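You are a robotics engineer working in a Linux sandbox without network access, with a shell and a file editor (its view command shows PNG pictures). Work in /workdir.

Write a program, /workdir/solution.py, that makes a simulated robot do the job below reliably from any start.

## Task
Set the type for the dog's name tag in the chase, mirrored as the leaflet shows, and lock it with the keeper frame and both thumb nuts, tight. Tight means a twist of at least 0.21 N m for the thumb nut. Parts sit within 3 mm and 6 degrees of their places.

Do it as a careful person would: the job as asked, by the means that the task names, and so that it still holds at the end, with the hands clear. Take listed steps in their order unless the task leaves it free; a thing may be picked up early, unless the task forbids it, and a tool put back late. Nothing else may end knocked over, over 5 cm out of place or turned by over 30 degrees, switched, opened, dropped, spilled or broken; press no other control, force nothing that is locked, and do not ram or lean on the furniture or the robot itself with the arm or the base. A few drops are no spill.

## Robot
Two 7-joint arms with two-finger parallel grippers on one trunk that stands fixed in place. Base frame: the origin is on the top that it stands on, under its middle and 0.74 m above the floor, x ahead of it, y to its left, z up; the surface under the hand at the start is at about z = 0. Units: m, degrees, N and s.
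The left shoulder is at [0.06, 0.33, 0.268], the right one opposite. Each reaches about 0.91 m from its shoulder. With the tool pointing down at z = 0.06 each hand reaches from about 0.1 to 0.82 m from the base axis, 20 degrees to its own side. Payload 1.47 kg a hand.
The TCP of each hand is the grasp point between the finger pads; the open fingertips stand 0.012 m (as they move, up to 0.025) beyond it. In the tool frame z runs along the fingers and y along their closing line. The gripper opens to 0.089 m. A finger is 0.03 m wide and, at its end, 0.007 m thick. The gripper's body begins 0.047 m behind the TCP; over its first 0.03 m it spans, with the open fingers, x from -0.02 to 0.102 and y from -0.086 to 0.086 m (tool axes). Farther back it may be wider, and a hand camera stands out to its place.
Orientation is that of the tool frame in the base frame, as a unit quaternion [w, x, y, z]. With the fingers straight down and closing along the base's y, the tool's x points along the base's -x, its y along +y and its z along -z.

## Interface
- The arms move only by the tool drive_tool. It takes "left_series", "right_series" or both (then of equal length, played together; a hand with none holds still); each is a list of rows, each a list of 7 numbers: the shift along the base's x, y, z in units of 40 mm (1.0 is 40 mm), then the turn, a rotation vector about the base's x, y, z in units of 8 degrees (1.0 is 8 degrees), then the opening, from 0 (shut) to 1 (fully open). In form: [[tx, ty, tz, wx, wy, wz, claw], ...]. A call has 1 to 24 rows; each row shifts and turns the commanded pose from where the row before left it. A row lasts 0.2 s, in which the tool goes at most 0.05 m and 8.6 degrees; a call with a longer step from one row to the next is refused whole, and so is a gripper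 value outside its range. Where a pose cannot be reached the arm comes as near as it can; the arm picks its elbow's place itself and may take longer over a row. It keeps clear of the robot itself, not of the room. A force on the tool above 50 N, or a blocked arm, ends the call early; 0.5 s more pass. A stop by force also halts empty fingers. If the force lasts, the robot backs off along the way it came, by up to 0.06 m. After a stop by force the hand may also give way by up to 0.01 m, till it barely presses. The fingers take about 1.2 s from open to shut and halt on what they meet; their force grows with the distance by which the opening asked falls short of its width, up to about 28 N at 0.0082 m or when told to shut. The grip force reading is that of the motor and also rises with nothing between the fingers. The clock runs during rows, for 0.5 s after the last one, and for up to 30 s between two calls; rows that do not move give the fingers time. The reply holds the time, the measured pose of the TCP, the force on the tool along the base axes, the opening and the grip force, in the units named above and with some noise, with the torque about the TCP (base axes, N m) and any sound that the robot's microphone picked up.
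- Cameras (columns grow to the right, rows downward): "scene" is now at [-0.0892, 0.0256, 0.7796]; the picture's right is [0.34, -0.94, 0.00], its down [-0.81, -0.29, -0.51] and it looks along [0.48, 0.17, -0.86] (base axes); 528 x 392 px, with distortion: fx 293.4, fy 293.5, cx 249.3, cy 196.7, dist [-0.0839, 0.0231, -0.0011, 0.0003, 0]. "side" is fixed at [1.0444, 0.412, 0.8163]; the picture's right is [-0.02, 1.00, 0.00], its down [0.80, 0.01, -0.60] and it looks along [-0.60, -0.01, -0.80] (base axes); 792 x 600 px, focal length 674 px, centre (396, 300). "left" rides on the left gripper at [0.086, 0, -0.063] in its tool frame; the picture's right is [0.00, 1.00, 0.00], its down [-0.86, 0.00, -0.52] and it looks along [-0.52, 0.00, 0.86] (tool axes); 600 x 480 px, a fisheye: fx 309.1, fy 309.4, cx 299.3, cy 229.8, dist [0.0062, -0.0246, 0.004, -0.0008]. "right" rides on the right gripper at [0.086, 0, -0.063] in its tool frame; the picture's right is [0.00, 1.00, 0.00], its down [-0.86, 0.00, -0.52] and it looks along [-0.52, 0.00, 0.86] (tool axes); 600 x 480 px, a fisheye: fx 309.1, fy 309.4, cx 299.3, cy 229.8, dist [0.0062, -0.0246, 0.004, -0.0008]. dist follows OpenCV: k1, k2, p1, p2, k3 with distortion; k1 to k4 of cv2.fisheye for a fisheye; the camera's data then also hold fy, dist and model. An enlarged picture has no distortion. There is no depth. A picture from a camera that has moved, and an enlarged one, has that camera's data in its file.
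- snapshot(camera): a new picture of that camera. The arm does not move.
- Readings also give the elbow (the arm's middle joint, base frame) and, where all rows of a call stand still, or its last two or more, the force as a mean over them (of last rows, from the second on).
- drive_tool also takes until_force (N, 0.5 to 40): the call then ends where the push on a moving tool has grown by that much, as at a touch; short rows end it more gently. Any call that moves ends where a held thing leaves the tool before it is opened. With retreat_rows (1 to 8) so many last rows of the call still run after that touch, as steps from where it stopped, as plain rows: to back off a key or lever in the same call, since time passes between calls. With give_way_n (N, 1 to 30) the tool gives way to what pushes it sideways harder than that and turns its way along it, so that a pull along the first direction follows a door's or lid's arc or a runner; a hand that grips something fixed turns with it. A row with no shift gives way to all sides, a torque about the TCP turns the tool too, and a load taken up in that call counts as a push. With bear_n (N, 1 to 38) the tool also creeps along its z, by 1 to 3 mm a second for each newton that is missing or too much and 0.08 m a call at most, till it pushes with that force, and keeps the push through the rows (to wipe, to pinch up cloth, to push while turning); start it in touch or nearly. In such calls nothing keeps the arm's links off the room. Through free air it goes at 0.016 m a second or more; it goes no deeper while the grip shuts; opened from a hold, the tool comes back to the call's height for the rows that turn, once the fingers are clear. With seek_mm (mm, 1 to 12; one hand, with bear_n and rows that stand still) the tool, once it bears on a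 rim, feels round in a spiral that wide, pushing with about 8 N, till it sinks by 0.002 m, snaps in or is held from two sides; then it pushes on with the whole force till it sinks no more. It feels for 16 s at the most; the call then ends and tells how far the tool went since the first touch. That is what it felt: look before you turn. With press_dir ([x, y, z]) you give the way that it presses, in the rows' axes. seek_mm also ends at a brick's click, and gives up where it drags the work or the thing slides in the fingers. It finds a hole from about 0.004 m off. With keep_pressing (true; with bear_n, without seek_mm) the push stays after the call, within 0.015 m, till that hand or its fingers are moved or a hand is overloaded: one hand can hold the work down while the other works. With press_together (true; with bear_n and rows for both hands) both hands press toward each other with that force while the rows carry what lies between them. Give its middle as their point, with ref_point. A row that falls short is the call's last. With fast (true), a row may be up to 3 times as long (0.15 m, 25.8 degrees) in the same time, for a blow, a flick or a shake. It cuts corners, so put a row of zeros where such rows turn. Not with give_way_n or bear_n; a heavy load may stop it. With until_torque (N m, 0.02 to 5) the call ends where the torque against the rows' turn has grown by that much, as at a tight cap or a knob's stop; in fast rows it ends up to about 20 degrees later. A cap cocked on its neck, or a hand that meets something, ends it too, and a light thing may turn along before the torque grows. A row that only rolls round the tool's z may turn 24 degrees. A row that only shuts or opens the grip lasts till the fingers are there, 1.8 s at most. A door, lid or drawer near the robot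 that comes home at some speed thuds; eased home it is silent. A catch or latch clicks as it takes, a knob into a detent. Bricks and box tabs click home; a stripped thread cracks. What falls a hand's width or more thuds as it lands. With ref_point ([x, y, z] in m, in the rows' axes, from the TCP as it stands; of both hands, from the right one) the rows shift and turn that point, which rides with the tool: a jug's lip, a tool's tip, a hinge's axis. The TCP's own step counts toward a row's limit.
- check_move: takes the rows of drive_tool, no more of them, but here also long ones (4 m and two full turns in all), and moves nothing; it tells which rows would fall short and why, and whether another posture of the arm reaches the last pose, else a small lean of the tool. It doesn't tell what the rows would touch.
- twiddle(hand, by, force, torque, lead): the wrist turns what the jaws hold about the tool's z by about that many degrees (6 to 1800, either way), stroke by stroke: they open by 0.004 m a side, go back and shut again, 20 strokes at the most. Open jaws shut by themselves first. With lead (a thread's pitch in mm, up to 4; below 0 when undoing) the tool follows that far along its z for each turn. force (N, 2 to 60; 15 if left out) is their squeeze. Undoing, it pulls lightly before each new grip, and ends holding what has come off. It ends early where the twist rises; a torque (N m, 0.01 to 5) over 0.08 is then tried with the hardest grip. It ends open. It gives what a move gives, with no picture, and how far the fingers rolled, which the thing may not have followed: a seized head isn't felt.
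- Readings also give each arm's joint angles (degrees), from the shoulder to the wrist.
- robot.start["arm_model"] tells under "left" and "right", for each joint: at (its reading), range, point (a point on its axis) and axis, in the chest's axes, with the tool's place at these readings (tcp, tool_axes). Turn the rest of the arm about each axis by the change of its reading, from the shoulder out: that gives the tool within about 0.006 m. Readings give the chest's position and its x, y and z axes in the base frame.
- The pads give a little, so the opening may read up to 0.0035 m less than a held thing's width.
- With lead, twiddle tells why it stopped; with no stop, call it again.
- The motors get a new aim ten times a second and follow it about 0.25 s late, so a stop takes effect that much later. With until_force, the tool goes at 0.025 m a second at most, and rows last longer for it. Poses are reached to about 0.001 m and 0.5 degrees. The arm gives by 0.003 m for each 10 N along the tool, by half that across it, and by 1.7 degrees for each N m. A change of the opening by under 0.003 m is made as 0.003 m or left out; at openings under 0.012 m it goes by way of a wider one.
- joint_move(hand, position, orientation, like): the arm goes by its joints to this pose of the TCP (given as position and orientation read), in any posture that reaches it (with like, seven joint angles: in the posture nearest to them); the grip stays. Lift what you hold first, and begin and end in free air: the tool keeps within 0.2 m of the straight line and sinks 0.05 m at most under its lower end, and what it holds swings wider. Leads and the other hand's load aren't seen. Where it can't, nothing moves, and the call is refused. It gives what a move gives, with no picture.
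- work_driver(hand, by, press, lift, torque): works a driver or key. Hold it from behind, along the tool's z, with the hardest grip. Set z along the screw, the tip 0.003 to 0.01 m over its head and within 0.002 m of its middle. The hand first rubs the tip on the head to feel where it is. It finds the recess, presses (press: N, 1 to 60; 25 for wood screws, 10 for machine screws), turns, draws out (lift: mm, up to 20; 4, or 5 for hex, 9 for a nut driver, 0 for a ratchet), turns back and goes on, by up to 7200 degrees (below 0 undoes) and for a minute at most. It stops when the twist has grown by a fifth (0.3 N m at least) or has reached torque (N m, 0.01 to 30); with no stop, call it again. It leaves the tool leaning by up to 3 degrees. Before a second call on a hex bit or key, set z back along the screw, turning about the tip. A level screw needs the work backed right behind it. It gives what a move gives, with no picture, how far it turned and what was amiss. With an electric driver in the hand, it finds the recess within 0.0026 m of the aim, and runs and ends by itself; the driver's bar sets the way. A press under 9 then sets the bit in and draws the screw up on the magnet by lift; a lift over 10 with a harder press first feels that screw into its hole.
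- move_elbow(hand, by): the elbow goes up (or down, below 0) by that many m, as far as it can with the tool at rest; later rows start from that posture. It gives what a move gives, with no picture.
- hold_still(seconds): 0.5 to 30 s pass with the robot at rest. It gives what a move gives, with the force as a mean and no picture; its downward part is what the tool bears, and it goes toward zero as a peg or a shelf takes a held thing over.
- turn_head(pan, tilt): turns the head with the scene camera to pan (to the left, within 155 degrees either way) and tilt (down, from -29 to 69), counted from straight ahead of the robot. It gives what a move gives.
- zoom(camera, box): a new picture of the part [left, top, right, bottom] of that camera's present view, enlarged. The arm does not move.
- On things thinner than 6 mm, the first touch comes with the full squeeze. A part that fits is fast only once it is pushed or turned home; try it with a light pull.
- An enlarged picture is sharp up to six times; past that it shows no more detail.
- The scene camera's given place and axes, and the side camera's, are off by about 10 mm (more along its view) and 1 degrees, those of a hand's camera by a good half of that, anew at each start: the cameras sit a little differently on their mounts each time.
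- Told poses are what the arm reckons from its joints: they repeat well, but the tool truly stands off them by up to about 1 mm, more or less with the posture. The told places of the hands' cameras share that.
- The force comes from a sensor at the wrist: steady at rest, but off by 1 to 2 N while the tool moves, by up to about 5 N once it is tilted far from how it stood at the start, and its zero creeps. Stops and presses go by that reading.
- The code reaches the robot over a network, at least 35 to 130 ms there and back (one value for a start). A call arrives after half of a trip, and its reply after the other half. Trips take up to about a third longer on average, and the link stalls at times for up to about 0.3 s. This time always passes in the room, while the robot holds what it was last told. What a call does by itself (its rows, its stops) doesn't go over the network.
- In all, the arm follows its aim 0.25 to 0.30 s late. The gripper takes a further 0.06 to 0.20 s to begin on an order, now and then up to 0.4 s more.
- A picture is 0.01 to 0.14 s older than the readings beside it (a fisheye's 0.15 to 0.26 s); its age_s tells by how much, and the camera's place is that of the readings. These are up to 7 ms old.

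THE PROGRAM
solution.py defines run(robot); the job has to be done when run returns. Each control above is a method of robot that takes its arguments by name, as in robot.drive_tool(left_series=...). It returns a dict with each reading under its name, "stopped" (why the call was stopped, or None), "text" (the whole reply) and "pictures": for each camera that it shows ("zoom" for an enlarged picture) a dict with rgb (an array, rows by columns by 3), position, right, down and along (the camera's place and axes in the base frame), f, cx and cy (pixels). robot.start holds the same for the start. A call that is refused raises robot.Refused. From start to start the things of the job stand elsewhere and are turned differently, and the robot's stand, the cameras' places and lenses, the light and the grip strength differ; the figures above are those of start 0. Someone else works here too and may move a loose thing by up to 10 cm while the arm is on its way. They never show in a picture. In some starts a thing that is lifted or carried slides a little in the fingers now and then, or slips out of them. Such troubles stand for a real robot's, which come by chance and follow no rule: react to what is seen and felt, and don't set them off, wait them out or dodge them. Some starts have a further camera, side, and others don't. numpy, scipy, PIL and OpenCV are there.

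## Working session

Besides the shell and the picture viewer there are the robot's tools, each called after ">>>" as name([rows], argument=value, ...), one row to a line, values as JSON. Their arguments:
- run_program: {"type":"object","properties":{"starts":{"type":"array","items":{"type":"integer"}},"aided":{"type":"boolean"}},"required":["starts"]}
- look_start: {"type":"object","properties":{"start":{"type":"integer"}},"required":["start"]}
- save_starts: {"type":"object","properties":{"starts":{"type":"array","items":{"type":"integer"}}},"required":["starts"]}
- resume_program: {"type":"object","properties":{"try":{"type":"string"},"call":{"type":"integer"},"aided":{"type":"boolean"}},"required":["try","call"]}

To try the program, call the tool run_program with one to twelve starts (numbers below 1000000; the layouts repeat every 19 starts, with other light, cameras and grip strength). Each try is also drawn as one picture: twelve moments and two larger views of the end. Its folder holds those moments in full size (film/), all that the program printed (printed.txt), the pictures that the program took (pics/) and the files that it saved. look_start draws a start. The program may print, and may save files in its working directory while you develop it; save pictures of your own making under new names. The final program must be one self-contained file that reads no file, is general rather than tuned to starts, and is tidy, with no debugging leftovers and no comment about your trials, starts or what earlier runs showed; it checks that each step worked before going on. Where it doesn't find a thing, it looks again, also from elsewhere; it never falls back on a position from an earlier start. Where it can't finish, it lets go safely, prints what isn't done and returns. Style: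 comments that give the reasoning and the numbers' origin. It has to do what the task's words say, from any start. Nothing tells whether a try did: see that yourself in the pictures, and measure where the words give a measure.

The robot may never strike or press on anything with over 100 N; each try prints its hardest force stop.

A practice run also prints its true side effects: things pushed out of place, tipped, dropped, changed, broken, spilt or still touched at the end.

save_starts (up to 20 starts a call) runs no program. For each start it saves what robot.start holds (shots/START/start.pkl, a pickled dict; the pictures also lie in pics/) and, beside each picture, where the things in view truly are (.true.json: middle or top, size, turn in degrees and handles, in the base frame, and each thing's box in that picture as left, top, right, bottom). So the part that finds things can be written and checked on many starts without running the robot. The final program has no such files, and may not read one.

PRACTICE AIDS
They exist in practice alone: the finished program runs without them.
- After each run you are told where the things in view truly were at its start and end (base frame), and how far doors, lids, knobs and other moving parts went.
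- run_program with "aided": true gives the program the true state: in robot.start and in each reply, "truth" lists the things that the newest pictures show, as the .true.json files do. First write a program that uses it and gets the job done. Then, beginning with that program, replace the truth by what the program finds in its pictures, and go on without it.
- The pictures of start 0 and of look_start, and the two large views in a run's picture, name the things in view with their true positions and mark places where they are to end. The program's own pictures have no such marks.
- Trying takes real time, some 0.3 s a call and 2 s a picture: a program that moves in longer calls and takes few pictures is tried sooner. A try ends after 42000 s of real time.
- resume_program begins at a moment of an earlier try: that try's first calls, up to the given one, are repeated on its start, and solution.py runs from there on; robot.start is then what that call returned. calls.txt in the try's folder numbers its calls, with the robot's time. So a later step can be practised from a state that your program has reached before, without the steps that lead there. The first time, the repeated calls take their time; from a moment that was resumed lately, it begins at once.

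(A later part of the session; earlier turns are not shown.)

View /workdir/dev/v.png

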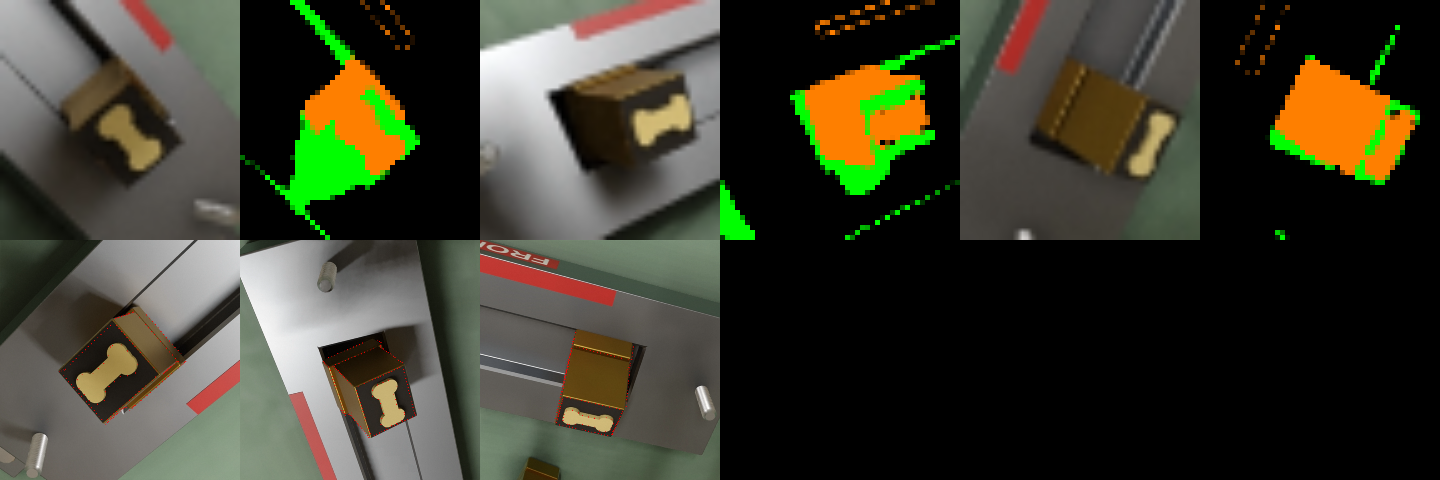

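```bash
cd /workdir && wc -l src/*.py && cat src/e_fallen.py
```

```text
   251 src/a_core.py
   203 src/b_arm.py
   299 src/c_vision.py
   286 src/d_plan.py
   236 src/e_bench.py
   258 src/e_fallen.py
   705 src/f_task.py
  2238 total


# ---------------------------------------------------------------- fallen parts
# A part that slips out of the fingers may end on any face, on the chase or leaning on
# something. Its pose is found by comparing its outline with three pictures taken round it.

COLOURS = {'nut': 'grey', 'keeper': 'blue'}  # the blocks are of brass
SAMPLES = 48  # rays a side


def pieces_of(name):
    """A part as convex solids in its own frame."""
    x, y, z = size_of(name)
    if name in GLYPHS:
        return [box(shift(), x / 2, y / 2, 0, 10), box(shift(), x / 2, BODY_DEPTH / 2, 0, BODY_HEIGHT + 0.8)]
    if name == 'nut':
        return [post(0, 0, 13.6, BOSS_HEIGHT, z), post(0, 0, 7, 0, BOSS_HEIGHT)]
    return [box(shift(), x / 2, y / 2, 0, z)]


def centre_of(name):
    return shift(z=size_of(name)[2] / 2)


class Clues:
    """What one picture says about a fallen part along the rays to some points: 1 where it has
    the part's colour, -1 where it has not, and little where a known thing would look the same."""

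    def __init__(self, name, view, points, bench):
        self.name, self.eye = name, view.pose[:3, 3]
        solids, alike = bench.known_solids(name)
        self.rays = points - self.eye
        colour = view.masks[COLOURS.get(name, 'brass')]
        size = int(1.35 * max(size_of(name)) * view.scale(points.mean(0)))
        wide = cv2.morphologyEx(colour, cv2.MORPH_OPEN, np.ones((size, size)), borderValue=0)  # floor, wall, paper
        pixels = view.project(points)
        own, dark, wide = (view.sample(pixels.reshape(-1, SAMPLES, 2), mask).ravel()
                           for mask in (colour, view.masks['dark'], cv2.dilate(wide, np.ones((7, 7)))))
        self.free = self.first(solids + view.screens, -0.5)
        telling = (self.first(alike, 2.5) >= self.free) & (wide < 0.5)
        self.plain = (own * np.where(telling, 1, 0.1) - (1 - own)) * view.shows(pixels)
        self.dark = (np.clip(2 * dark + own, 0, 2) - 1) * view.shows(pixels) * np.where(telling, 1, 0.1)

    def first(self, solids, margin):
        return np.min([np.full(len(self.rays), np.inf), *(s.entry(self.eye, self.rays, margin) for s in solids)], 0)

    def agreement(self, poses, pieces):
        """For each pose, the sum of the clues that the part would cover, and their number.
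        A block's top and a nut's bore are dark. The keeper's window tells nothing, and nor
        does the polished nut where it mirrors the table."""
        eye, rays = (self.eye - poses[:, None, :3, 3]) @ poses[:, :3, :3], self.rays @ poses[:, :3, :3]
        depth = np.min([piece.entry(eye, rays) for piece in pieces], 0)
        covered = depth < self.free
        x, y, z = np.moveaxis(eye + np.where(covered, depth, 0)[..., None] * rays, 2, 0)
        if self.name in GLYPHS:
            clues = np.where(z > BODY_HEIGHT, self.dark, self.plain)
        elif self.name == 'nut':
            flat = (np.abs(z[..., None] - [0, BOSS_HEIGHT, NUT_HEIGHT]) < 0.01).any(-1)
            normal = np.where(flat[..., None], [0, 0, 1], np.dstack([x, y, 0 * z]) / (np.hypot(x, y)[..., None] + 1e-9))
            mirrored = rays - 2 * (rays * normal).sum(-1, keepdims=True) * normal
            upward = (mirrored * poses[:, None, 2, :3]).sum(-1) > 0
            clues = np.where(np.hypot(x, y) < 3.3, 3 * self.dark, np.where(upward, self.plain, 0.3 * np.maximum(self.plain, 0)))
        else:
            clues = np.where((np.abs(x) < 68) & (np.abs(y) < 11), 0, self.plain)
        return (clues * covered).sum(1), (np.abs(clues) * covered).sum(1)


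def on_table(chase, points):
    """The table's edges are 335 mm before the chase, 525 behind it and 690 to its left."""
    x, y, _ = apply(inverse(chase), points).T
    return (x > -675) & (y > -320) & (y < 510)


def suspects(name, views, spot, bench):
    """Places within 200 mm of a spot, likeliest first, where all pictures show the part's colour.
    Only on the chase can a part's middle be over 21 mm high."""
    ticks, heights = np.linspace(-200, 200, 2 * SAMPLES), np.arange(6, 60, 7)
    points = grid(ticks + spot[0], ticks + spot[1], heights)
    points = points.reshape(len(ticks), len(ticks), -1, 3).transpose(2, 0, 1, 3).reshape(-1, 3)
    clues = [Clues(name, view, points, bench) for view in views]
    votes = np.array([np.where(c.free < 1, 0, np.maximum(c.plain, np.minimum(c.dark, 0))) for c in clues]).round()
    possible = (points[:, 2] < 21) & on_table(bench.chase, points)
    possible |= (np.abs(apply(inverse(bench.chase), points)[:, :2]) < [135, 55]).all(1)
    # Table seen round a place speaks against it, but not for the keeper, which is mostly window.
    against, least, spread = (0, 0.02, 65) if name == 'keeper' else (-0.3, 0.05, max(size_of(name)) / 5)
    votes = np.where(possible & (votes.min(0) > -0.5), votes.mean(0), against).reshape(len(heights), len(ticks), -1)
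    votes = gaussian_filter(votes, [0.7, *[spread / (ticks[1] - ticks[0])] * 2], mode=['reflect', 'constant', 'constant'])
    for _ in range(3):
        best = votes.argmax()
        say('  votes', points[best], votes.flat[best])
        if votes.flat[best] < least:
            return
        yield points[best]
        votes[np.linalg.norm((points - points[best])[:, :2], axis=1).reshape(votes.shape) < 6 * spread] = -1


def bare_edges(name, pose, view):
    """Those of all a part's edges that a picture shows, whichever way the part lies."""
    if name == 'nut':
        model = np.vstack([EDGES[name], circle(13.2, BOSS_HEIGHT, 48), circle(6.7, 0, 32), circle(3.3, 0, 24)])
    elif name == 'keeper':
        model = np.vstack([EDGES[name], EDGES[name] - [0, 0, 7.2, 0, 0, 0]])
    else:
        corners = [((x * WIDTH[name] / 2, y * depth / 2, low), (x * WIDTH[name] / 2, y * depth / 2, high), count)
                   for x, y in product((-1, 1), repeat=2)
                   for depth, low, high, count in ((FOOT_DEPTH, 0, 10, 6), (BODY_DEPTH, 10, BODY_HEIGHT, 14))]
        model = np.vstack([WALLS[name], lines(*corners), EDGES[name][::3]])
    eye, points = apply(inverse(pose), view.pose[:3, 3]), apply(pose, model[:, :3])
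    behind = np.any([piece.entry(eye, model[:, :3] - eye, -0.9) < 1 for piece in pieces_of(name)], 0)
    return model[~behind & view.shows(view.project(points), 8) & view.sees(points)]


def match_edges(name, pose, views):
    """An outline leaves open which end is which, so the part's edges are fitted each way
    round. Gives the best pose and the share of its edges that the pictures show. Pictures
    from different sides disagree by up to 1 mm, so each is shifted before it is counted."""
    middle, fits = centre_of(name), []
    for flip, spin in product((0, 180), (0, 90, 180, 270) if name in GLYPHS else (0,)):
        fit = pose @ middle @ turn(x=flip) @ turn(z=spin) @ inverse(middle)
        for reaches in (3, 2), (1.5, 1):
            sightings = [(view, bare_edges(name, fit, view)) for view in views]
            sightings = [(view, model) for view, model in sightings if len(model) >= 10]
            if len(sightings) < 2:
                return pose, 0.0
            fit, _ = fit_edges(sightings, fit, [2, 2, 2, 6, 6, 6 * (name != 'nut')], reaches)
        fits.append((fit, np.mean([fit_edges([one], fit, [1, 1, 1, 0, 0, 0], (1, 0.6))[1] for one in sightings])))
    say('  ways', np.round([s for _, s in fits], 2))
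    return max(fits, key=lambda fit: fit[1])


def on_its_foot(name, views, spot):
    """The pose of a block that stands near a spot, on the table, in the slot or on the chase,
    or None. Only at the right height do pictures from different sides agree on its place."""
    best = 0.65, None
    for base, view in product((0, CHASE_HEIGHT - SLOT_DEPTH, CHASE_HEIGHT), views):
        score, _, face = read_glyph(view, level(*spot[:2], base + BLOCK_HEIGHT), [name])
        if score > SURE:
            pose = refine(name, face @ shift(z=-BLOCK_HEIGHT), views, [2, 2, 0, 0, 0, 3], [2, 1.2])[0]
            share = min(refine(name, pose, [other], [1, 1, 0, 0, 0, 0], [1, 0.6])[1] for other in views)
            best = max(best, (share, pose), key=lambda option: option[0])
    say('  on its foot', round(best[0], 2), best[1] is not None and P(best[1]))
    return best[1]


def hull_of(name):
    """The points on which a part may rest, from its middle."""
    if name == 'nut':
        points = np.vstack([circle(r, z, 16)[:, :3] for r, z in ((7, 0), (14, BOSS_HEIGHT), (14, NUT_HEIGHT))])
    else:
        points = corners_of(name, shift())
        points[1::2, 1] *= BODY_DEPTH / FOOT_DEPTH if name in GLYPHS else 1
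    return points - centre_of(name)[:3, 3]


def locate(name, views, close_views, spot, bench):
    """The pose of a part near a spot, or None if it is not there. Of 1200 random poses, those
    whose outlines agree best with the pictures are improved by ever smaller random steps."""
    standing = on_its_foot(name, close_views, spot) if name in GLYPHS else None
    if standing is not None:
        return standing
    reach, pieces, hull = 0.5 * np.linalg.norm(size_of(name)) + 14, pieces_of(name), hull_of(name)
    ticks, rng, clues = np.linspace(-reach, reach, SAMPLES), np.random.default_rng(0), []
    for view in views:
        across = np.linalg.svd((spot - view.pose[:3, 3])[None])[2][1:]
        clues.append(Clues(name, view, spot + grid(ticks, ticks, [0])[:, :2] @ across, bench))
    # With nothing else to rest on, the part touches the table.
    highest = 1.5 if gap_to(bench.solids(), balls(spot[None], reach - 8)) > 0 else 60

    def settled(middles):
        lowest = (middles[..., 2, :3] @ hull.T).min(-1)
        middles[..., 2, 3] = np.clip(middles[..., 2, 3] + lowest, -1.5, highest) - lowest
        return middles

    def rate(middles):
        chunks = np.array_split(middles @ inverse(centre_of(name)), len(middles) // 10 + 1)
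        return sum(np.hstack([c.agreement(chunk, pieces) for chunk in chunks]) for c in clues)

    def steps(count, move, spin):
        step = np.tile(np.eye(4), (count, 1, 1))
        sizes = rng.normal(size=(count, 6)) * (rng.random((count, 6)) < 0.6)
        step[:, :3, 3] = sizes[:, :3] * move
        step[:, :3, :3] = Rotation.from_rotvec(sizes[:, 3:] * spin, degrees=True).as_matrix()
        return step

    middles = shift(*spot) @ steps(1200, reach / 7, 0)
    middles[:, :3, :3] = Rotation.random(1200, random_state=0).as_matrix()
    middles = settled(middles)[np.argsort(-rate(middles)[0])]
    for keep, size in ((24, 1), (24, 1), (16, 0.8), (16, 0.6), (12, 0.5), (12, 0.4), (8, 0.3), (6, 0.3), (6, 0.2),
                       (4, 0.2), (4, 0.15), (4, 0.1), (3, 0.1), (3, 0.06)):
        trials = settled(middles[:keep, None] @ steps(keep * 40, reach / 7 * size, 12 * size).reshape(keep, 40, 4, 4))
        trials[:, 0] = middles[:keep]
        values = rate(trials.reshape(-1, 4, 4))[0].reshape(keep, 40)
        middles = trials[np.arange(keep), values.argmax(1)][np.argsort(-values.max(1))]
    fits = []
    for middle in middles:
        pose, share = match_edges(name, middle @ inverse(centre_of(name)), close_views)
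        (value,), (count,) = rate((pose @ centre_of(name))[None])
        say('  suspect', spot, middle[:3, 3], middle[:3, 2], (pose @ centre_of(name))[:3, 3], pose[:3, 2], round(value), round(value / max(count, 200), 2), round(share, 2))
        # Right poses score 0.45 to 0.95 by the outline; by the edges 0.5 or more, the keeper's 0.9.
        outline = value / max(count, 200)
        if outline > 0.3 and share > 0.65 or outline > 0.45 and share > 0.4 and name != 'keeper':
            fits.append((outline + share, pose))
    return max(fits, key=lambda fit: fit[0])[1] if fits else None


def rank(pose):
    """How many quarter turns a part is from upright."""
    return int(round(np.arccos(np.clip(pose[2, 2], -1, 1)) / (np.pi / 2)))


def face_pairs(name):
    """The opposite faces by which a part can be held: a frame midway between them with y
    across, their distance, their half sizes along x and z, and what the pads must miss."""
    if name == 'keeper':
        return [(shift(x, 0, KEEPER_HEIGHT / 2), KEEPER_WIDTH, (12, 4), []) for x in (0, -40, 40, -75, 75)
                ] + [(shift(x, y, KEEPER_HEIGHT / 2), 13.2, (12, 4), []) for x in (0, -40, 40) for y in (-18.4, 18.4)]  # its rails
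    if name == 'nut':
        return [(level(0, 0, (BOSS_HEIGHT + NUT_HEIGHT) / 2, yaw), NUT_WIDTH, (4, 4.5), []) for yaw in range(0, 180, 30)
                ] + [(centre_of(name) @ turn(x=90), NUT_HEIGHT, (5, 5), [])]
    half = WIDTH[name] / 2
    return [(shift(z=(FOOT_HEIGHT + BODY_HEIGHT) / 2), BODY_DEPTH, (half, 12), pieces_of(name)[:1]),
            (shift(z=FOOT_HEIGHT / 2), FOOT_DEPTH, (half, FOOT_HEIGHT / 2), []),
            (level(0, 0, BODY_HEIGHT / 2, 90), WIDTH[name] - 0.4, (BODY_DEPTH / 2, BODY_HEIGHT / 2), []),
            (centre_of(name) @ turn(x=90), BLOCK_HEIGHT, (half - 2, 6), [])]


def fallen_grasps(name, pose, solids, spare=SPARE):
    """Grasps for a part in any pose, each with a face on which it can then lay the part down.
    The hand clears the table from 33 degrees with the camera down to 70 with it up, so one
    carry turns a part by a quarter at most. The pads go where they cover most of its faces."""
    spot, grasps = pose[None, :3, 3], []
    solids = [solid for solid in solids if solid.distance(spot)[0] < size_of(name)[0] / 2 + 80]
    spots = grid(range(-24, 25, 2), [0], np.arange(-6, 20, 1.5))  # of the fingertips
    for (frame, width, (half_x, half_z), avoid), side, quarter, lean in product(
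            face_pairs(name), (0, 180), (0, 90, 180, 270), (-30, -22, -10, 0, 15, 30, 45, 60, 68)):
        rest = turn(y=quarter) @ inverse(frame)
        rest = shift(z=-corners_of(name, rest)[:, 2].min()) @ rest
        aim = turn(y=-quarter) @ turn(z=side) @ DOWN @ turn(y=lean)
        slopes = (pose @ frame @ aim)[2]
        if (not -33 <= np.degrees(np.arctan2(slopes[0], -slopes[2])) <= 70 or abs(slopes[1]) > 0.6
                or name == 'keeper' and quarter):
            continue
        face = apply(inverse(aim), grid(np.linspace(-half_x, half_x, 9), [0], np.linspace(-half_z, half_z, 9)))
        x, _, z = (face[:, None] - spots).T
        cover = ((np.abs(x) < 14) & (z < -1.5) & (z > -30)).mean(1)
        tools = spots - [0, 0, tip_reach(width)]
        fingers = np.vstack([finger_balls(width), finger_balls(width + spare)])
        centres = apply(frame @ aim, (tools[:, None] + fingers[:, :3]).reshape(-1, 3))
        there = apply(pose, centres)
        gaps = [there[:, 2], apply(rest, centres)[:, 2], *(s.distance(centres) for s in avoid),
                *(s.distance(there) for s in solids)]
        gap = (np.min(gaps, 0).reshape(len(spots), -1) - fingers[:, 3]).min(1)
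        costs = np.where((gap > 1.3) & (cover > 0.25), 80 * np.maximum(0.7 - cover, 0) - 3 * np.minimum(gap, 4) - cover, np.inf)
        if costs.min() < np.inf:
            cost = costs.min() + 13 + 100 * rank(rest) + 0.1 * abs(lean) + 20 * (abs(slopes[1]) + (1 + slopes[2]) / 2)
            grasps.append(Grasp(name, frame @ aim @ shift(*tools[costs.argmin()]), width,
                                cost + 0.3 * abs(frame[0, 3]) + abs(frame[1, 3]), spare, rest))
    return grasps
```

```bash
cd /workdir && cat dev/loc_bench.py dev/tl.py dev/util.py dev/r5.py dev/build.sh dev/final.py
```

```text
from util import *
import sol, time
def case(run,st,name,end,spot,truth,axis): return run,st,name,end,spot,truth,axis
RIM=((309.7,38.9,14),(.73,-.68,0))
C=[case('040_start39','039_start39/state_558.pkl','nut',e,s,*RIM) for e,s in ((9,(307.9,39.8,13)),(30,(321,35.8,6)),(50,(325.3,40,13)),(65,(316.8,40,20)),(157,(321,31.6,6)),(180,(325.3,40,13)))]
C+=[case('039_start39','039_start39/state_558.pkl','nut',e,s,*RIM) for e,s in ((161,(303,19,20)),(212,(311,36,20)))]
C+=[case('040_start39','040_start39/state_1705.pkl','nut',188,(170,-290.8,20),(169.2,-289.5,14),(.97,-.26,0)),
 case('040_start39','040_start39/state_1767.pkl','nut',201,(393.8,-301,6),(392.2,-296.8,7),(0,0,1)),
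 case('040_start39','040_start39/state_1807.pkl','nut',214,(246,-404,6),(247.3,-405.7,7),(0,0,-1)),
 case('040_start39','040_start39/state_1846.pkl','nut',226,(330.8,-125.6,13),(330.1,-125.9,14),(-.72,.7,0)),
 case('040_start39','039_start39/state_558.pkl','nut',21,(39,-440,20),None,None),
 case('040_start39','039_start39/state_558.pkl','nut',83,(830,-680,13),None,None),
 case('040_start39','039_start39/state_558.pkl','nut',101,(565,-869,6),None,None),
 case('039_start39','039_start39/state_330.pkl','A',84,(191,30,6),(194,31.9,17.8),(0,0,1)),
 case('039_start39','039_start39/state_518.pkl','keeper',144,(215.6,-167,27),(247.7,-203.5,26),(0,0,1))]
C+=[case('042_start48','042_start48/state_361.pkl','keeper',105,(509.3,-162.2,6),(478.9,-248.6,6.8),(-.18,.09,.98)),
 case('042_start48','042_start48/state_361.pkl','keeper',105,(480,-240,6),(478.9,-248.6,6.8),(-.18,.09,.98)),
 case('042_start48','042_start48/state_518.pkl','keeper',158,(380,-140,6),(371.9,-135.8,8.9),(.2,.16,-.97)),
 case('042_start46','042_start46/state_285.pkl','L',67,(310,-188.9,20),(304.5,-188.5,29.8),(0,0,1))]
sel=[int(a) for a in sys.argv[1:]] or range(len(C)); logs={}
for k in sel:
    run,st,name,end,spot,truth,axis=C[k]
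    L=logs.setdefault(run,None) or log(run); logs[run]=L
    b=state(st).bench; b.room.bases=Room(b.hands).bases
    V=[mk(L[i][1]) for i in range(end-6,end)]; t=time.time()
    p=sol.locate(name,V[0::2],V[1::2],np.array(spot,float),b) if hasattr(sol,'hull_of') else sol.locate(name,V[0::2],V[1::2],np.array(spot,float),*b.known_solids(name))
    if p is None: print(k,name,'none','OK' if truth is None else 'MISS',round(time.time()-t))
    else: print(k,name,'FALSE' if truth is None else ((p@centre_of(name))[:3,3]-truth,round(np.degrees(np.arccos(np.clip(p[:3,2]@axis/np.linalg.norm(axis),-1,1))))),round(time.time()-t))
from util import *
import sol
L=log('045_start63'); b=state('045_start63/state_226.pkl').bench
V=[mk(L[i][1]) for i in range(34,40)]; wide,close=V[0::2],V[1::2]; spot=np.array([280.95,-164.69,20]); name='bone'
best=None
for t in (10,20,30):
    mid=level(287,-165,33,-45)@turn(x=-t); p,s=match_edges(name,mid@inverse(centre_of(name)),close); print(t,(p@centre_of(name))[:3,3],p[:3,2],s)
    if best is None or s>best[1]: best=p,s
p=best[0]; reach=0.5*np.linalg.norm(size_of(name))+14; ticks=np.linspace(-reach,reach,SAMPLES); ims=[]
for view in wide:
    across=np.linalg.svd((spot-view.pose[:3,3])[None])[2][1:]; pts=spot+grid(ticks,ticks,[0])[:,:2]@across
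    c=Clues(name,view,pts,b); print(c.agreement(p[None],pieces_of(name)))
    px=view.project(pts).reshape(48,48,2); ims+= [cv2.resize(view.sample(px),(240,240)), cv2.resize(np.dstack([c.plain.reshape(48,48),c.dark.reshape(48,48),0*px[...,0]-1])*127+127,(240,240),interpolation=0)]
for v in close: ims.append(cv2.resize(overlay(v,p,bare_edges(name,p,v)),(240,240)))
save(tile(ims,6))
import pickle,glob,json,sys
from sol import *
np.set_printoptions(suppress=True,precision=2,linewidth=160)
def mk(d):
    v=View.__new__(View); v.__dict__.update(d); v.rgb=v.rgb.astype(np.float32); return v
def save(im,n='v'): cv2.imwrite(f'/workdir/dev/{n}.png',np.clip(im,0,255).astype(np.uint8)[...,::-1])
def tile(ims,cols):
    H=max(i.shape[0] for i in ims);W=max(i.shape[1] for i in ims)
    ims=[np.pad(i,((0,H-i.shape[0]),(0,W-i.shape[1]),(0,0))) for i in ims]
    while len(ims)%cols: ims.append(ims[0]*0)
    return np.vstack([np.hstack(ims[k:k+cols]) for k in range(0,len(ims),cols)])
def truth(s):
    T={}
    for f in glob.glob(f'/workdir/shots/{s%19}/pics/*.true.json'):
        for t in json.load(open(f))['things']: T[(t['name'],tuple(t['centre']))]=t
    out=[]
    for t in T.values():
        n=t['name'].replace(' block','').replace('letter ','').replace('thumb ','').replace(' frame','')
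        out.append((n.upper() if len(n)==1 else n,level(t['centre'][0]*1000,t['centre'][1]*1000,t['foot_top_z'][0]*1000,t['yaw'])))
    return out
def start(s): return pickle.load(open(f'/workdir/shots/{s}/start.pkl','rb'))
def mk(d):
    v=View.__new__(View); v.__dict__.update(d); v.screens=[]
    if v.rgb.ndim<3: v.rgb=cv2.imdecode(v.rgb,1)
    for p in d.get('planes',[]): s=Solid.__new__(Solid); s.planes=p; v.screens.append(s)
    v.rgb=v.rgb.astype(np.float32); return v
def log(name): return pickle.load(open(glob.glob(f'/workdir/runs/{name}/log.pkl')[-1],'rb'))
def P(T): return '(%.1f %.1f %.1f %.1f)' % (*T[:3, 3], yaw_of(T))
def overlay(v,pose,model,col=(255,0,0),k=1,im=None):
    im=cv2.resize(v.rgb,None,fx=k,fy=k,interpolation=cv2.INTER_CUBIC) if im is None else im
    for p in v.project(apply(pose,model[:,:3])): cv2.circle(im,tuple(int(x) for x in ((p+.5)*k-.5)*16),16,col,-1,cv2.LINE_AA,4)
    return im
def state(path):
    CL={c.__name__:c for c in (Job,Hand,Kinematics,Room,Bench,Head,Planner,Part,Solid,Move,Grasp)}
    class Up(pickle.Unpickler):
        def persistent_load(s,p): return (None if p=='robot' else CL[p]) if isinstance(p,str) else mk(p)
    return Up(open('/workdir/runs/'+path,'rb')).load()
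def pic(run,n):
    f=glob.glob(f'/workdir/runs/{run}/pics/{int(n):03d}_*.png')[0]; d=json.load(open(f[:-4]+'.json')); d['rgb']=cv2.imread(f)[...,::-1]; return View(d)
import traceback, sys, io, os, json, re
def run(robot):
    global say
    t=time.time(); out=open('say.txt','w'); now=[0]; calls=[0]
    cfg=json.load(open('/workdir/dev/cfg.json')); start=re.search(r'start(\d+)',os.getcwd()).group(1)
    def say(*a): print('[%d %.0fs L%d]'%(calls[0],now[0],len(LOG)),*a,file=out,flush=True)
    class Spy:
        Refused=robot.Refused; start=robot.start
        def __getattr__(s,k):
            def f(**kw):
                calls[0]+=1
                try: r=getattr(robot,k)(**kw)
                except robot.Refused as e: say('  REFUSED',k,str(e)[:150],{a:np.round(b,3).tolist() for a,b in kw.items() if a in('like','position','orientation')}); raise
                now[0]=r.get('time_s',now[0])
                if r.get('heard'): say('  SOUND',k,r['heard'])
                if r.get('stopped') and 'as much as was asked' not in r['stopped'] and 'amount asked' not in r['stopped']: say('  STOP',k,r['stopped'][:150])
                return r
            return f
    spy=Spy()
    _look=Bench.look
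    def look(self,hand,*a):
        v=_look(self,hand,*a); keep('/'.join(sys._getframe(k).f_code.co_name for k in (1,2,3)),v,hand.pose); return v
    Bench.look=look
    _init=Trouble.__init__
    def init(s,*a): _init(s,*a); say('  TROUBLE',*a)
    Trouble.__init__=init
    CL={c.__name__:c for c in (Job,Hand,Kinematics,Room,Bench,Head,Planner,Part,Solid,Move,Grasp)}
    class Pk(pickle.Pickler):
        def persistent_id(s,o):
            if o is spy: return 'robot'
            if isinstance(o,type) and o.__name__ in CL: return o.__name__
            if isinstance(o,View): keep('',o); return LOG.pop()[1]
    class Up(pickle.Unpickler):
        def persistent_load(s,p):
            if isinstance(p,str): return spy if p=='robot' else CL[p]
            v=View.__new__(View); v.__dict__.update(p); v.screens=[]; v.rgb=cv2.imdecode(v.rgb,1).astype(np.float32); return v
    _adv=Job.advance
    def adv(self):
        Pk(open('state_%d.pkl'%calls[0],'wb')).dump(self); say('ADV',len(self.bench.seated),'lost' if self.bench.lost else '', 'doubt' if self.doubt else ''); return _adv(self)
    Job.advance=adv
    # deliberate drops, to try the recovery: [step, moment, tilt]
    drops=cfg.get('drops',{}).get(start,[]); rng=np.random.default_rng(int(start))
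    def maybe(self,move,moment,place=None):
        for d in drops:
            if d[0]==len(self.bench.seated) and d[1]==moment:
                drops.remove(d); h=move.hand
                if place is not None:
                    goal=move.tool(self.bench.chase@shift(z=RISE)@place)
                    if moment=='mid': goal=shift(*(self.bench.chase[:3,:3]@[d[3],d[4],0]))@goal
                    self.travel(h,goal,move.load)
                a=rng.uniform(0,6.28); c=shift(*(move.pose@centre_of(move.name))[:3,3])
                h.move(shift(z=d[2]/3)@h.pose,shift(z=d[2]/3)@c@turn(d[2]*np.cos(a),d[2]*np.sin(a))@inverse(c)@h.pose)
                say('  DROP',d); h.grip(move.grasp.opening+10); h.rest(4); h.grip(0); raise Trouble('dropped on purpose')
    _pick=Job.pick
    def pick(self,part,move,v):
        _pick(self,part,move,v)
        if move.final:
            maybe(self,move,'lift'); place=inverse(self.bench.chase)@move.goal; maybe(self,move,'hover',place); maybe(self,move,'mid',place)
    Job.pick=pick
    _low=Job.lower_into
    def low(self,move,chase,place,st,*a):
        if any(d[0]==len(self.bench.seated) and d[1]=='low' for d in drops): move.hand.move(move.tool(chase@shift(z=st)@place)); maybe(self,move,'low')
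        _low(self,move,chase,place,st,*a)
    Job.lower_into=low
    try:
        if cfg.get('resume'):
            j=Up(open(cfg['resume'],'rb')).load(); j.room.bases=Room(j.hands).bases; calls[0]=int(re.search(r'state_(\d+)',cfg['resume']).group(1))
        else:
            j=Job(spy); j.get_ready(); j.locate_chase(); say('chase',P(j.bench.chase),P(j.bench.leaflet),[(inverse(CAMERA_MOUNT)@h.mount)[:3,3] for h in j.hands])
            j.survey(); say(P(j.bench.leaflet),[(p.name,P(p.pose),round(p.score,2)) for p in j.bench.loose])
        if cfg.get('until'): del STEPS[cfg['until']:]
        j.work(); j.finish(); print('DONE',len(j.bench.seated),j.undone)
    except Exception: traceback.print_exc(file=sys.stdout,limit=-3)
    finally: dump(); print('real',round(time.time()-t))
#!/bin/bash
cd /workdir; cat src/*.py "$@" > solution.py; python3 -m py_compile solution.py && cat src/*.py dev/dbg.py > dev/sol.py
import glob,re,subprocess
s=''.join(open(f).read() for f in sorted(glob.glob('/workdir/src/*.py')))
s=re.sub(r'(?m)^ *say\(.*\n','',s); assert 'say(' not in s and not re.search(r'\bP\(',s)
open('/workdir/solution.py','w').write(s); compile(s,'solution.py','exec')
print(len(s.splitlines()),'lines; longest',max(map(len,s.splitlines())))
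print(subprocess.run('python3 -m pyflakes /workdir/solution.py',shell=True,capture_output=True,text=True))
```

```bash
cd /workdir && cat src/f_task.py | head -380
```

```text
# ---------------------------------------------------------------- the job

STEPS = [*((name, place_in_row(name)) for name in ROW), ('keeper', shift()),
         ('nut', shift(-STUD_X, 0, KEEPER_HEIGHT)), ('nut', shift(STUD_X, 0, KEEPER_HEIGHT))]
STROKE = 135  # of joint 7 either way; beyond it the arm would move its elbow
TWISTS = 0.4, 0.3, 0.25, 0.23  # N m, all above the 0.21 asked for


class Move:
    """One carry: which hand takes a part how, in which of its equal-looking poses, and
    where to. final tells the part's place from a spot on the way. Once the part is gripped,
    held is its pose in the tool frame."""

    def __init__(self, cost, hand, grasp, source, goal, final):
        self.cost, self.hand, self.grasp, self.name = cost, hand, grasp, grasp.name
        self.source, self.goal, self.final = source, goal, final
        self.held = None

    @property
    def pose(self):
        return self.hand.pose @ self.held

    @property
    def load(self):
        return load_balls(self.name, self.held)

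    @property
    def is_gripped(self):
        return self.held is not None and self.hand.opening > 6  # nothing held is under 14 mm wide

    def tool(self, pose):
        return pose @ inverse(self.held)


def pick_rise(name):
    return 130 if name == 'keeper' else RISE  # the long keeper has to fit into the picture


class Planner:
    """Chooses hand and grasp. A part that no upright grasp takes straight to its place
    (too far, too near the mast, hemmed in, hard to see) is first moved to a free spot."""

    def __init__(self, bench):
        self.bench, self.room, self.hands = bench, bench.room, bench.hands
        self.barred = []  # tool poses that the robot turned down

    def cheapest(self, hand, grasp, poses, solids, rise=RISE):
        best = np.inf, None
        for pose in poses:
            tool = pose @ grasp.tool
            if any(who is hand and is_near(tool, bad, 8, 8) for who, bad in self.barred):
                continue
            cost = self.room.access(hand, tool, grasp.fingers, grasp.load, solids, rise)
            # A grasp that the hand is lined up for already is kept.
            cost += 8 * (not is_near(hand.pose, tool, 160, 12))
            best = min(best, (cost, pose), key=lambda option: option[0])
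        return best

    def takes(self, name, pose, grasps, solids):
        """(cost, hand, grasp, pose) of each way to pick a part up, cheapest first."""
        turns = symmetries(name) if Part(name, pose).is_standing else [0]
        poses, options = [pose @ turn(z=angle) for angle in turns], []
        for hand, grasp in product(self.hands, grasps):
            cost, source = self.cheapest(hand, grasp, poses, solids, pick_rise(name))
            if cost < np.inf:
                options.append((cost + grasp.cost, hand, grasp, source))
        return sorted(options, key=lambda option: option[0])

    def direct(self, name, pose, place, solids):
        goals = [self.bench.chase @ place @ turn(z=angle) for angle in symmetries(name)]
        moves = []
        for cost, hand, grasp, source in self.takes(name, pose, setting_grasps(name), solids):
            more, goal = self.cheapest(hand, grasp, goals, solids)
            if more < np.inf:
                moves.append(Move(cost + more, hand, grasp, source, goal, True))
        return min(moves, key=lambda move: move.cost, default=None)

    def onward(self, name, pose, place, solids):
        """The cost of the next carry from a spot: to the part's place, or nearer to upright."""
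        if rank(pose) == 0:
            move = self.direct(name, pose, place, solids)
            return move.cost if move else np.inf
        grasps = [grasp for grasp in fallen_grasps(name, pose, solids) if rank(grasp.rest) < rank(pose)]
        return min([cost - 100 * rank(grasp.rest) for cost, _, grasp, _ in self.takes(name, pose, grasps, solids)],
                   default=np.inf)

    def free_spot(self, name, hand, grasp, place, solids):
        """A pose on bare table, near the chase, that this grasp can reach and the next can leave."""
        chase, best, tries = self.bench.chase, (np.inf, None), 0
        spots = sorted(apply(chase, grid(range(-330, 331, 55), range(-220, 221, 55), [0])),
                       key=lambda spot: np.linalg.norm(spot - chase[:3, 3]))
        for x, y, _ in spots:
            for yaw in range(0, 360, 30):
                spot = level(x, y, 0, yaw_of(chase) + yaw)
                pose = spot @ grasp.rest
                cost = self.cheapest(hand, grasp, [pose], solids)[0] if self.bench.is_bare(name, spot) else np.inf
                if cost < min(best[0], 40):
                    tries += 1
                    best = min(best, (cost + self.onward(name, pose, place, solids), pose), key=lambda option: option[0])
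            if best[0] < 70 or tries > 60:
                break
        return best[1]

    def choices(self, part, solids):
        """Yields lists of grasps for moving a part aside; the last has the fingers barely open."""
        if part.is_standing:
            yield fetching_grasps(part.name)
        for spare in (SPARE, 5):
            yield fallen_grasps(part.name, part.pose, solids + self.room.tall(), spare)

    def plan(self, part, place):
        name, solids = part.name, self.bench.solids(but=part)
        move = self.direct(name, part.pose, place, solids) if self.bench.is_plain(part) else None
        if move and move.cost < 90:
            return move
        for grasps in self.choices(part, solids):
            for cost, hand, grasp, source in self.takes(name, part.pose, grasps, solids)[:12]:
                if move and cost > move.cost - 50:
                    return move
                goal = self.free_spot(name, hand, grasp, place, solids)
                if goal is not None:
                    return Move(cost, hand, grasp, source, goal, False)
        if move is None:
            self.bench.lose(name, part.pose, part)  # it may have been misread
            raise Trouble(f'no hand can take the {name} where it is')
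        return move

    def viewpoints(self, spot, height):
        """A hand and up to three poses from which its camera sees a spot from different sides."""
        fingers, best = finger_balls(FULL_OPENING), (0, None, [])
        for hand in self.hands:
            options, chosen, worth = [], [], 0
            for lean, heading in product((0, 25, -25), range(0, 360, 30)):
                tool = level(*spot, 0, heading) @ turn(y=lean) @ shift(z=height) @ DOWN
                joints, eye = hand.kinematics.solve(tool), apply(tool, hand.mount[:3, 3])
                if (joints is not None and self.room.gap(hand, joints, fingers) > 12
                        and not any(s.hides(eye, np.array([[*spot, 20]]))[0] for s in MAST + self.room.furniture)):
                    options.append(((eye - [*spot, 0]) / np.linalg.norm(eye - [*spot, 0]), lean, tool))
            for _ in options[:3]:
                # Sights 35 degrees apart will do; an upright hand is preferred.
                gains = [min([0.6, *(np.linalg.norm(sight - other[0]) for other in chosen)]) - abs(lean) / 250
                         for sight, lean, _ in options]
                chosen.append(options[np.argmax(gains)])
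                worth += max(gains)
            best = max(best, (worth, hand, [tool for _, _, tool in chosen]), key=lambda option: option[0])
        return best[1:]


class Job:
    def __init__(self, robot):
        self.robot = robot
        self.hands = [Hand(robot, side) for side in ('left', 'right')]
        self.room = Room(self.hands)
        self.bench = Bench(robot, self.hands, self.room)
        self.planner = Planner(self.bench)
        self.move = None  # the carry under way
        self.doubt = False  # whether the set type may have been knocked
        self.undone = []

    # ------------------------------------------------------------ getting about

    def swing_to(self, hand, goal, load=np.zeros((0, 4))):
        """To a posture, round all that is tall; the other arm is parked first."""
        for other in self.hands:
            if other is not hand and not self.is_parked(other):
                self.swing_to_alone(other, self.room.parked[other], np.zeros((0, 4)))
        self.swing_to_alone(hand, goal, load)

    def swing_to_alone(self, hand, goal, load):
        path = self.room.route(hand, goal, np.vstack([finger_balls(hand.opening), load]))
        if path is None:
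            raise Trouble('there is no free way')
        for via in path:
            for hop in hops(hand.kinematics, hand.joints, via):
                self.hop(hand, hop)

    def hop(self, hand, goal, halvings=2):
        """The robot finds no way for some joint moves, such as long turns of the wrist with
        a load. Their halves may do, and a quarter is short enough for a straight line."""
        try:
            hand.swing(goal)
        except self.robot.Refused:
            pose = hand.kinematics.forward(goal)[0]
            if halvings:
                for joints in (hand.joints + goal) / 2, goal:
                    self.hop(hand, joints, halvings - 1)
            elif hand.can_move(pose):
                hand.move(pose, until_force=10)
            else:
                raise
        if hand.stopped:
            raise Trouble(hand.stopped)

    def is_parked(self, hand):
        return np.abs(hand.joints - self.room.parked[hand]).max() < 8

    def travel(self, hand, pose, load=np.zeros((0, 4))):
        if is_near(hand.pose, pose, 40, 20):
            if not hand.move(pose):
                raise Trouble(hand.stopped)
            return
        goal = hand.kinematics.solve(pose)
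        if goal is None:
            raise Trouble('a pose is out of reach')
        self.swing_to(hand, goal, load)
        hand.rest()

    def get_ready(self):
        """Park the arms and calibrate their cameras."""
        for hand in self.hands:
            # Straight up first: the hands may start beside the easel, which is 265 high.
            if hand.pose[2, 3] < 340:
                hand.move(shift(z=340 - hand.pose[2, 3]) @ hand.pose)
        for hand in self.hands:
            hand.swing(self.room.parked[hand])
            hand.rest()
        for hand in self.hands:
            if hand.calibrate() < 0.8 and hand.calibrate() < 0.6:
                raise Trouble('a hand camera does not show the fingers')
            hand.grip(FULL_OPENING)

    def locate_chase(self):
        """Find the chase roughly, then exactly from the handiest pose over it that shows it well."""
        self.bench.find_fixtures()
        fingers, options = finger_balls(FULL_OPENING), []
        for hand, heading in product(self.hands, (90, -90, 45, -45, 135, -135, 0, 180)):
            tool = self.bench.chase @ turn(z=heading) @ shift(-20, 0, 130) @ DOWN
            options.append((self.room.access(hand, tool, fingers, fingers, []) + heading % 90, hand, tool))
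        for cost, hand, tool in sorted(options, key=lambda option: option[0]):
            with suppress(Trouble, self.robot.Refused):
                if cost < np.inf:
                    self.travel(hand, tool)
                    return self.bench.fix_chase(hand)
        raise Trouble('no hand gets a clear look at the chase')

    def cameras(self):
        """Yields one camera after another, each from a place of its own: the parked hands
        look back at the robot's feet; with joint 6 raised they look out over the table."""
        for change in ((0, 0), (0, -35), None, (25, -20), (-15, -20), (45, 0)):
            if change is None:
                self.swing_to(self.hands[-1], self.room.parked[self.hands[-1]])
                yield self.bench.head
                continue
            for hand in self.hands:
                goal = self.room.parked[hand] + [change[0], 0, 0, 0, 0, change[1], 0]
                if self.room.gap(hand, goal, finger_balls(FULL_OPENING)) > 12:
                    self.swing_to(hand, goal)
                    hand.grip(FULL_OPENING)
                    yield hand

    def search(self, wanted, near=None, least=1):
        """Look over the table, with at least so many cameras, until the wanted names are known."""
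        bench, known, found = self.bench, self.bench.loose, []

        def complete():
            bench.loose = merged(known + sorted(found, key=lambda part: -part.score))
            sure = [part.name for part in bench.loose if part.score > SURE]
            return all(sure.count(name) >= wanted.count(name) for name in wanted)

        for count, camera in enumerate(self.cameras(), 1):
            for parts in bench.sightings(camera, near):
                found += parts
                if near is not None and complete():
                    return
            if complete() and count >= least:
                return

    def survey(self):
        self.search([name for name, _ in STEPS], least=4)
        self.bench.fix_leaflet()
        self.bench.note_rest()

    def tour(self, spot, height):
        """Yields a hand at each of its viewpoints round a spot."""
        hand, tools = self.planner.viewpoints(spot, height)
        for tool in tools:
            try:
                self.travel(hand, tool)
            except (Trouble, self.robot.Refused):
                continue
            hand.grip(FULL_OPENING)
            yield hand

    def examine(self, name, spot):
        """Look round a spot for a part in any pose: from high up for things of its colour,
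        then closely at each of them. Notes the part if it is one of them."""
        bench, views = self.bench, []
        for hand in self.tour(spot, 200):
            views.append(bench.look(hand))
            bench.take_in(views[-1], spot, but=name)
        bench.overviews += views
        if len(views) < 2:
            return False
        for point in suspects(name, views, spot, bench):
            wide, close = [], []
            for hand in self.tour(point[:2], 200 if name == 'keeper' else 125):
                wide.append(bench.look(hand))
                close.append(bench.close_look(hand, name, shift(*point) @ inverse(centre_of(name)), 20))
            pose = locate(name, wide, close, point, bench) if len(wide) > 1 else None
            if pose is not None:
                part = Part(name, pose @ shift(z=KEEPER_HEIGHT) @ DOWN if name == 'keeper' and pose[2, 2] < 0 else pose)
                if part.is_standing:
                    part.pose = level(*part.pose[:2, 3], part.pose[2, 3] * (name == 'keeper'), yaw_of(part.pose))
                bench.loose.append(part)
                return True
        return False

    def find(self, name, near):
        """Look for a lost part where it was last, on the chase, with all cameras, and then
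        spot by spot. From afar a fallen part may pass for a standing one."""
        bench, known = self.bench, self.bench.named(name)
        if self.examine(name, near[:2, 3]) or apart(near, bench.chase) > 60 and self.examine(name, bench.chase[:2, 3]):
            return
        self.search([name] * (len(known) + 1), near)
        for part in [part for part in bench.named(name) if part not in known][:1]:
            bench.loose.remove(part)
            if not self.examine(name, part.pose[:2, 3]):
                bench.loose.append(part)
            return
        for spot in sorted(TILES, key=lambda spot: np.hypot(*(spot - near[:2, 3]))):
            if on_table(bench.chase, square(spot, 60)).any() and self.examine(name, spot):
                return

    # ------------------------------------------------------------ taking and carrying

    def line_up(self, part, place):
        """Hover over a part in the grasp that suits where it really is."""
        view, looked_with = None, None
        for _ in range(6):
            move = self.planner.plan(part, place)
            hand, way = move.hand, approach(move.source @ move.grasp.tool, pick_rise(part.name))
            if hand is not looked_with or not is_near(hand.pose, way[0], 25, 15):
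                hand.grip(move.grasp.opening)
                try:
                    self.travel(hand, way[0])
                except self.robot.Refused:
                    self.planner.barred.append((hand, way[-1]))
                    continue
                if self.bench.is_plain(part):
                    view, looked_with = self.bench.look_round(hand, part), hand
                    continue
            if hand.can_move(*way):
                return move, view
            self.planner.barred.append((hand, way[-1]))
        raise Trouble(f'no grasp of the {part.name} holds up to a closer look')

    def grip_exactly(self, move, first_view):
        """Centre the fingers on a standing part and shut them."""
        hand, grasp, name = move.hand, move.grasp, move.name
        # Two views from different heights tell how high a small part is by the arm's reckoning.
        spin, view = 2 * (name != 'nut'), self.bench.close_look(hand, name, move.source)
        views = [view] if name == 'keeper' else [first_view, view]
        pose, _ = refine(name, move.source, views, [2, 2, 2, 0, 0, spin], [1.6, 0.8, 0.5])
        pose, share = refine(name, pose, [view], [1, 1, 0, 0, 0, spin], [0.8, 0.5])
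        say('  at grasp', P(move.source), P(pose), round(share, 2))
        if share < 0.6:
            raise self.bench.miss(name, move.source)
        hand.move(pose @ grasp.tool, speed=20)
        hand.grip(0)
        view = self.bench.close_look(hand, name, pose)
        pose, share = refine(name, pose, [view], [1, 1, 0, 0, 0, spin], [1.2, 0.8, 0.5])
        say('  gripped', hand.opening, P(grasp.tool @ inverse(hand.pose) @ pose), round(share, 2))
        if abs(hand.opening - grasp.width + 1.5) > 3.5 or share < 0.5:
            raise Trouble(f'the {name} was not gripped squarely')
        move.held = inverse(hand.pose) @ pose

    def pick(self, part, move, first_view):
        """Take a part from its hover and lift it. Without a view from there, it is taken
        where it was located, which is good enough for moving it to a better spot."""
        hand, name = move.hand, move.name
        self.bench.loose.remove(part)
        hand.grip(move.grasp.opening)
        way = approach(move.source @ move.grasp.tool, pick_rise(name))
        if not hand.move(*way, until_force=5):
            self.planner.barred.append((hand, way[-1]))
            raise Trouble(f'the fingers met something on their way to the {name}')
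        if first_view is not None:
            self.grip_exactly(move, first_view)
```

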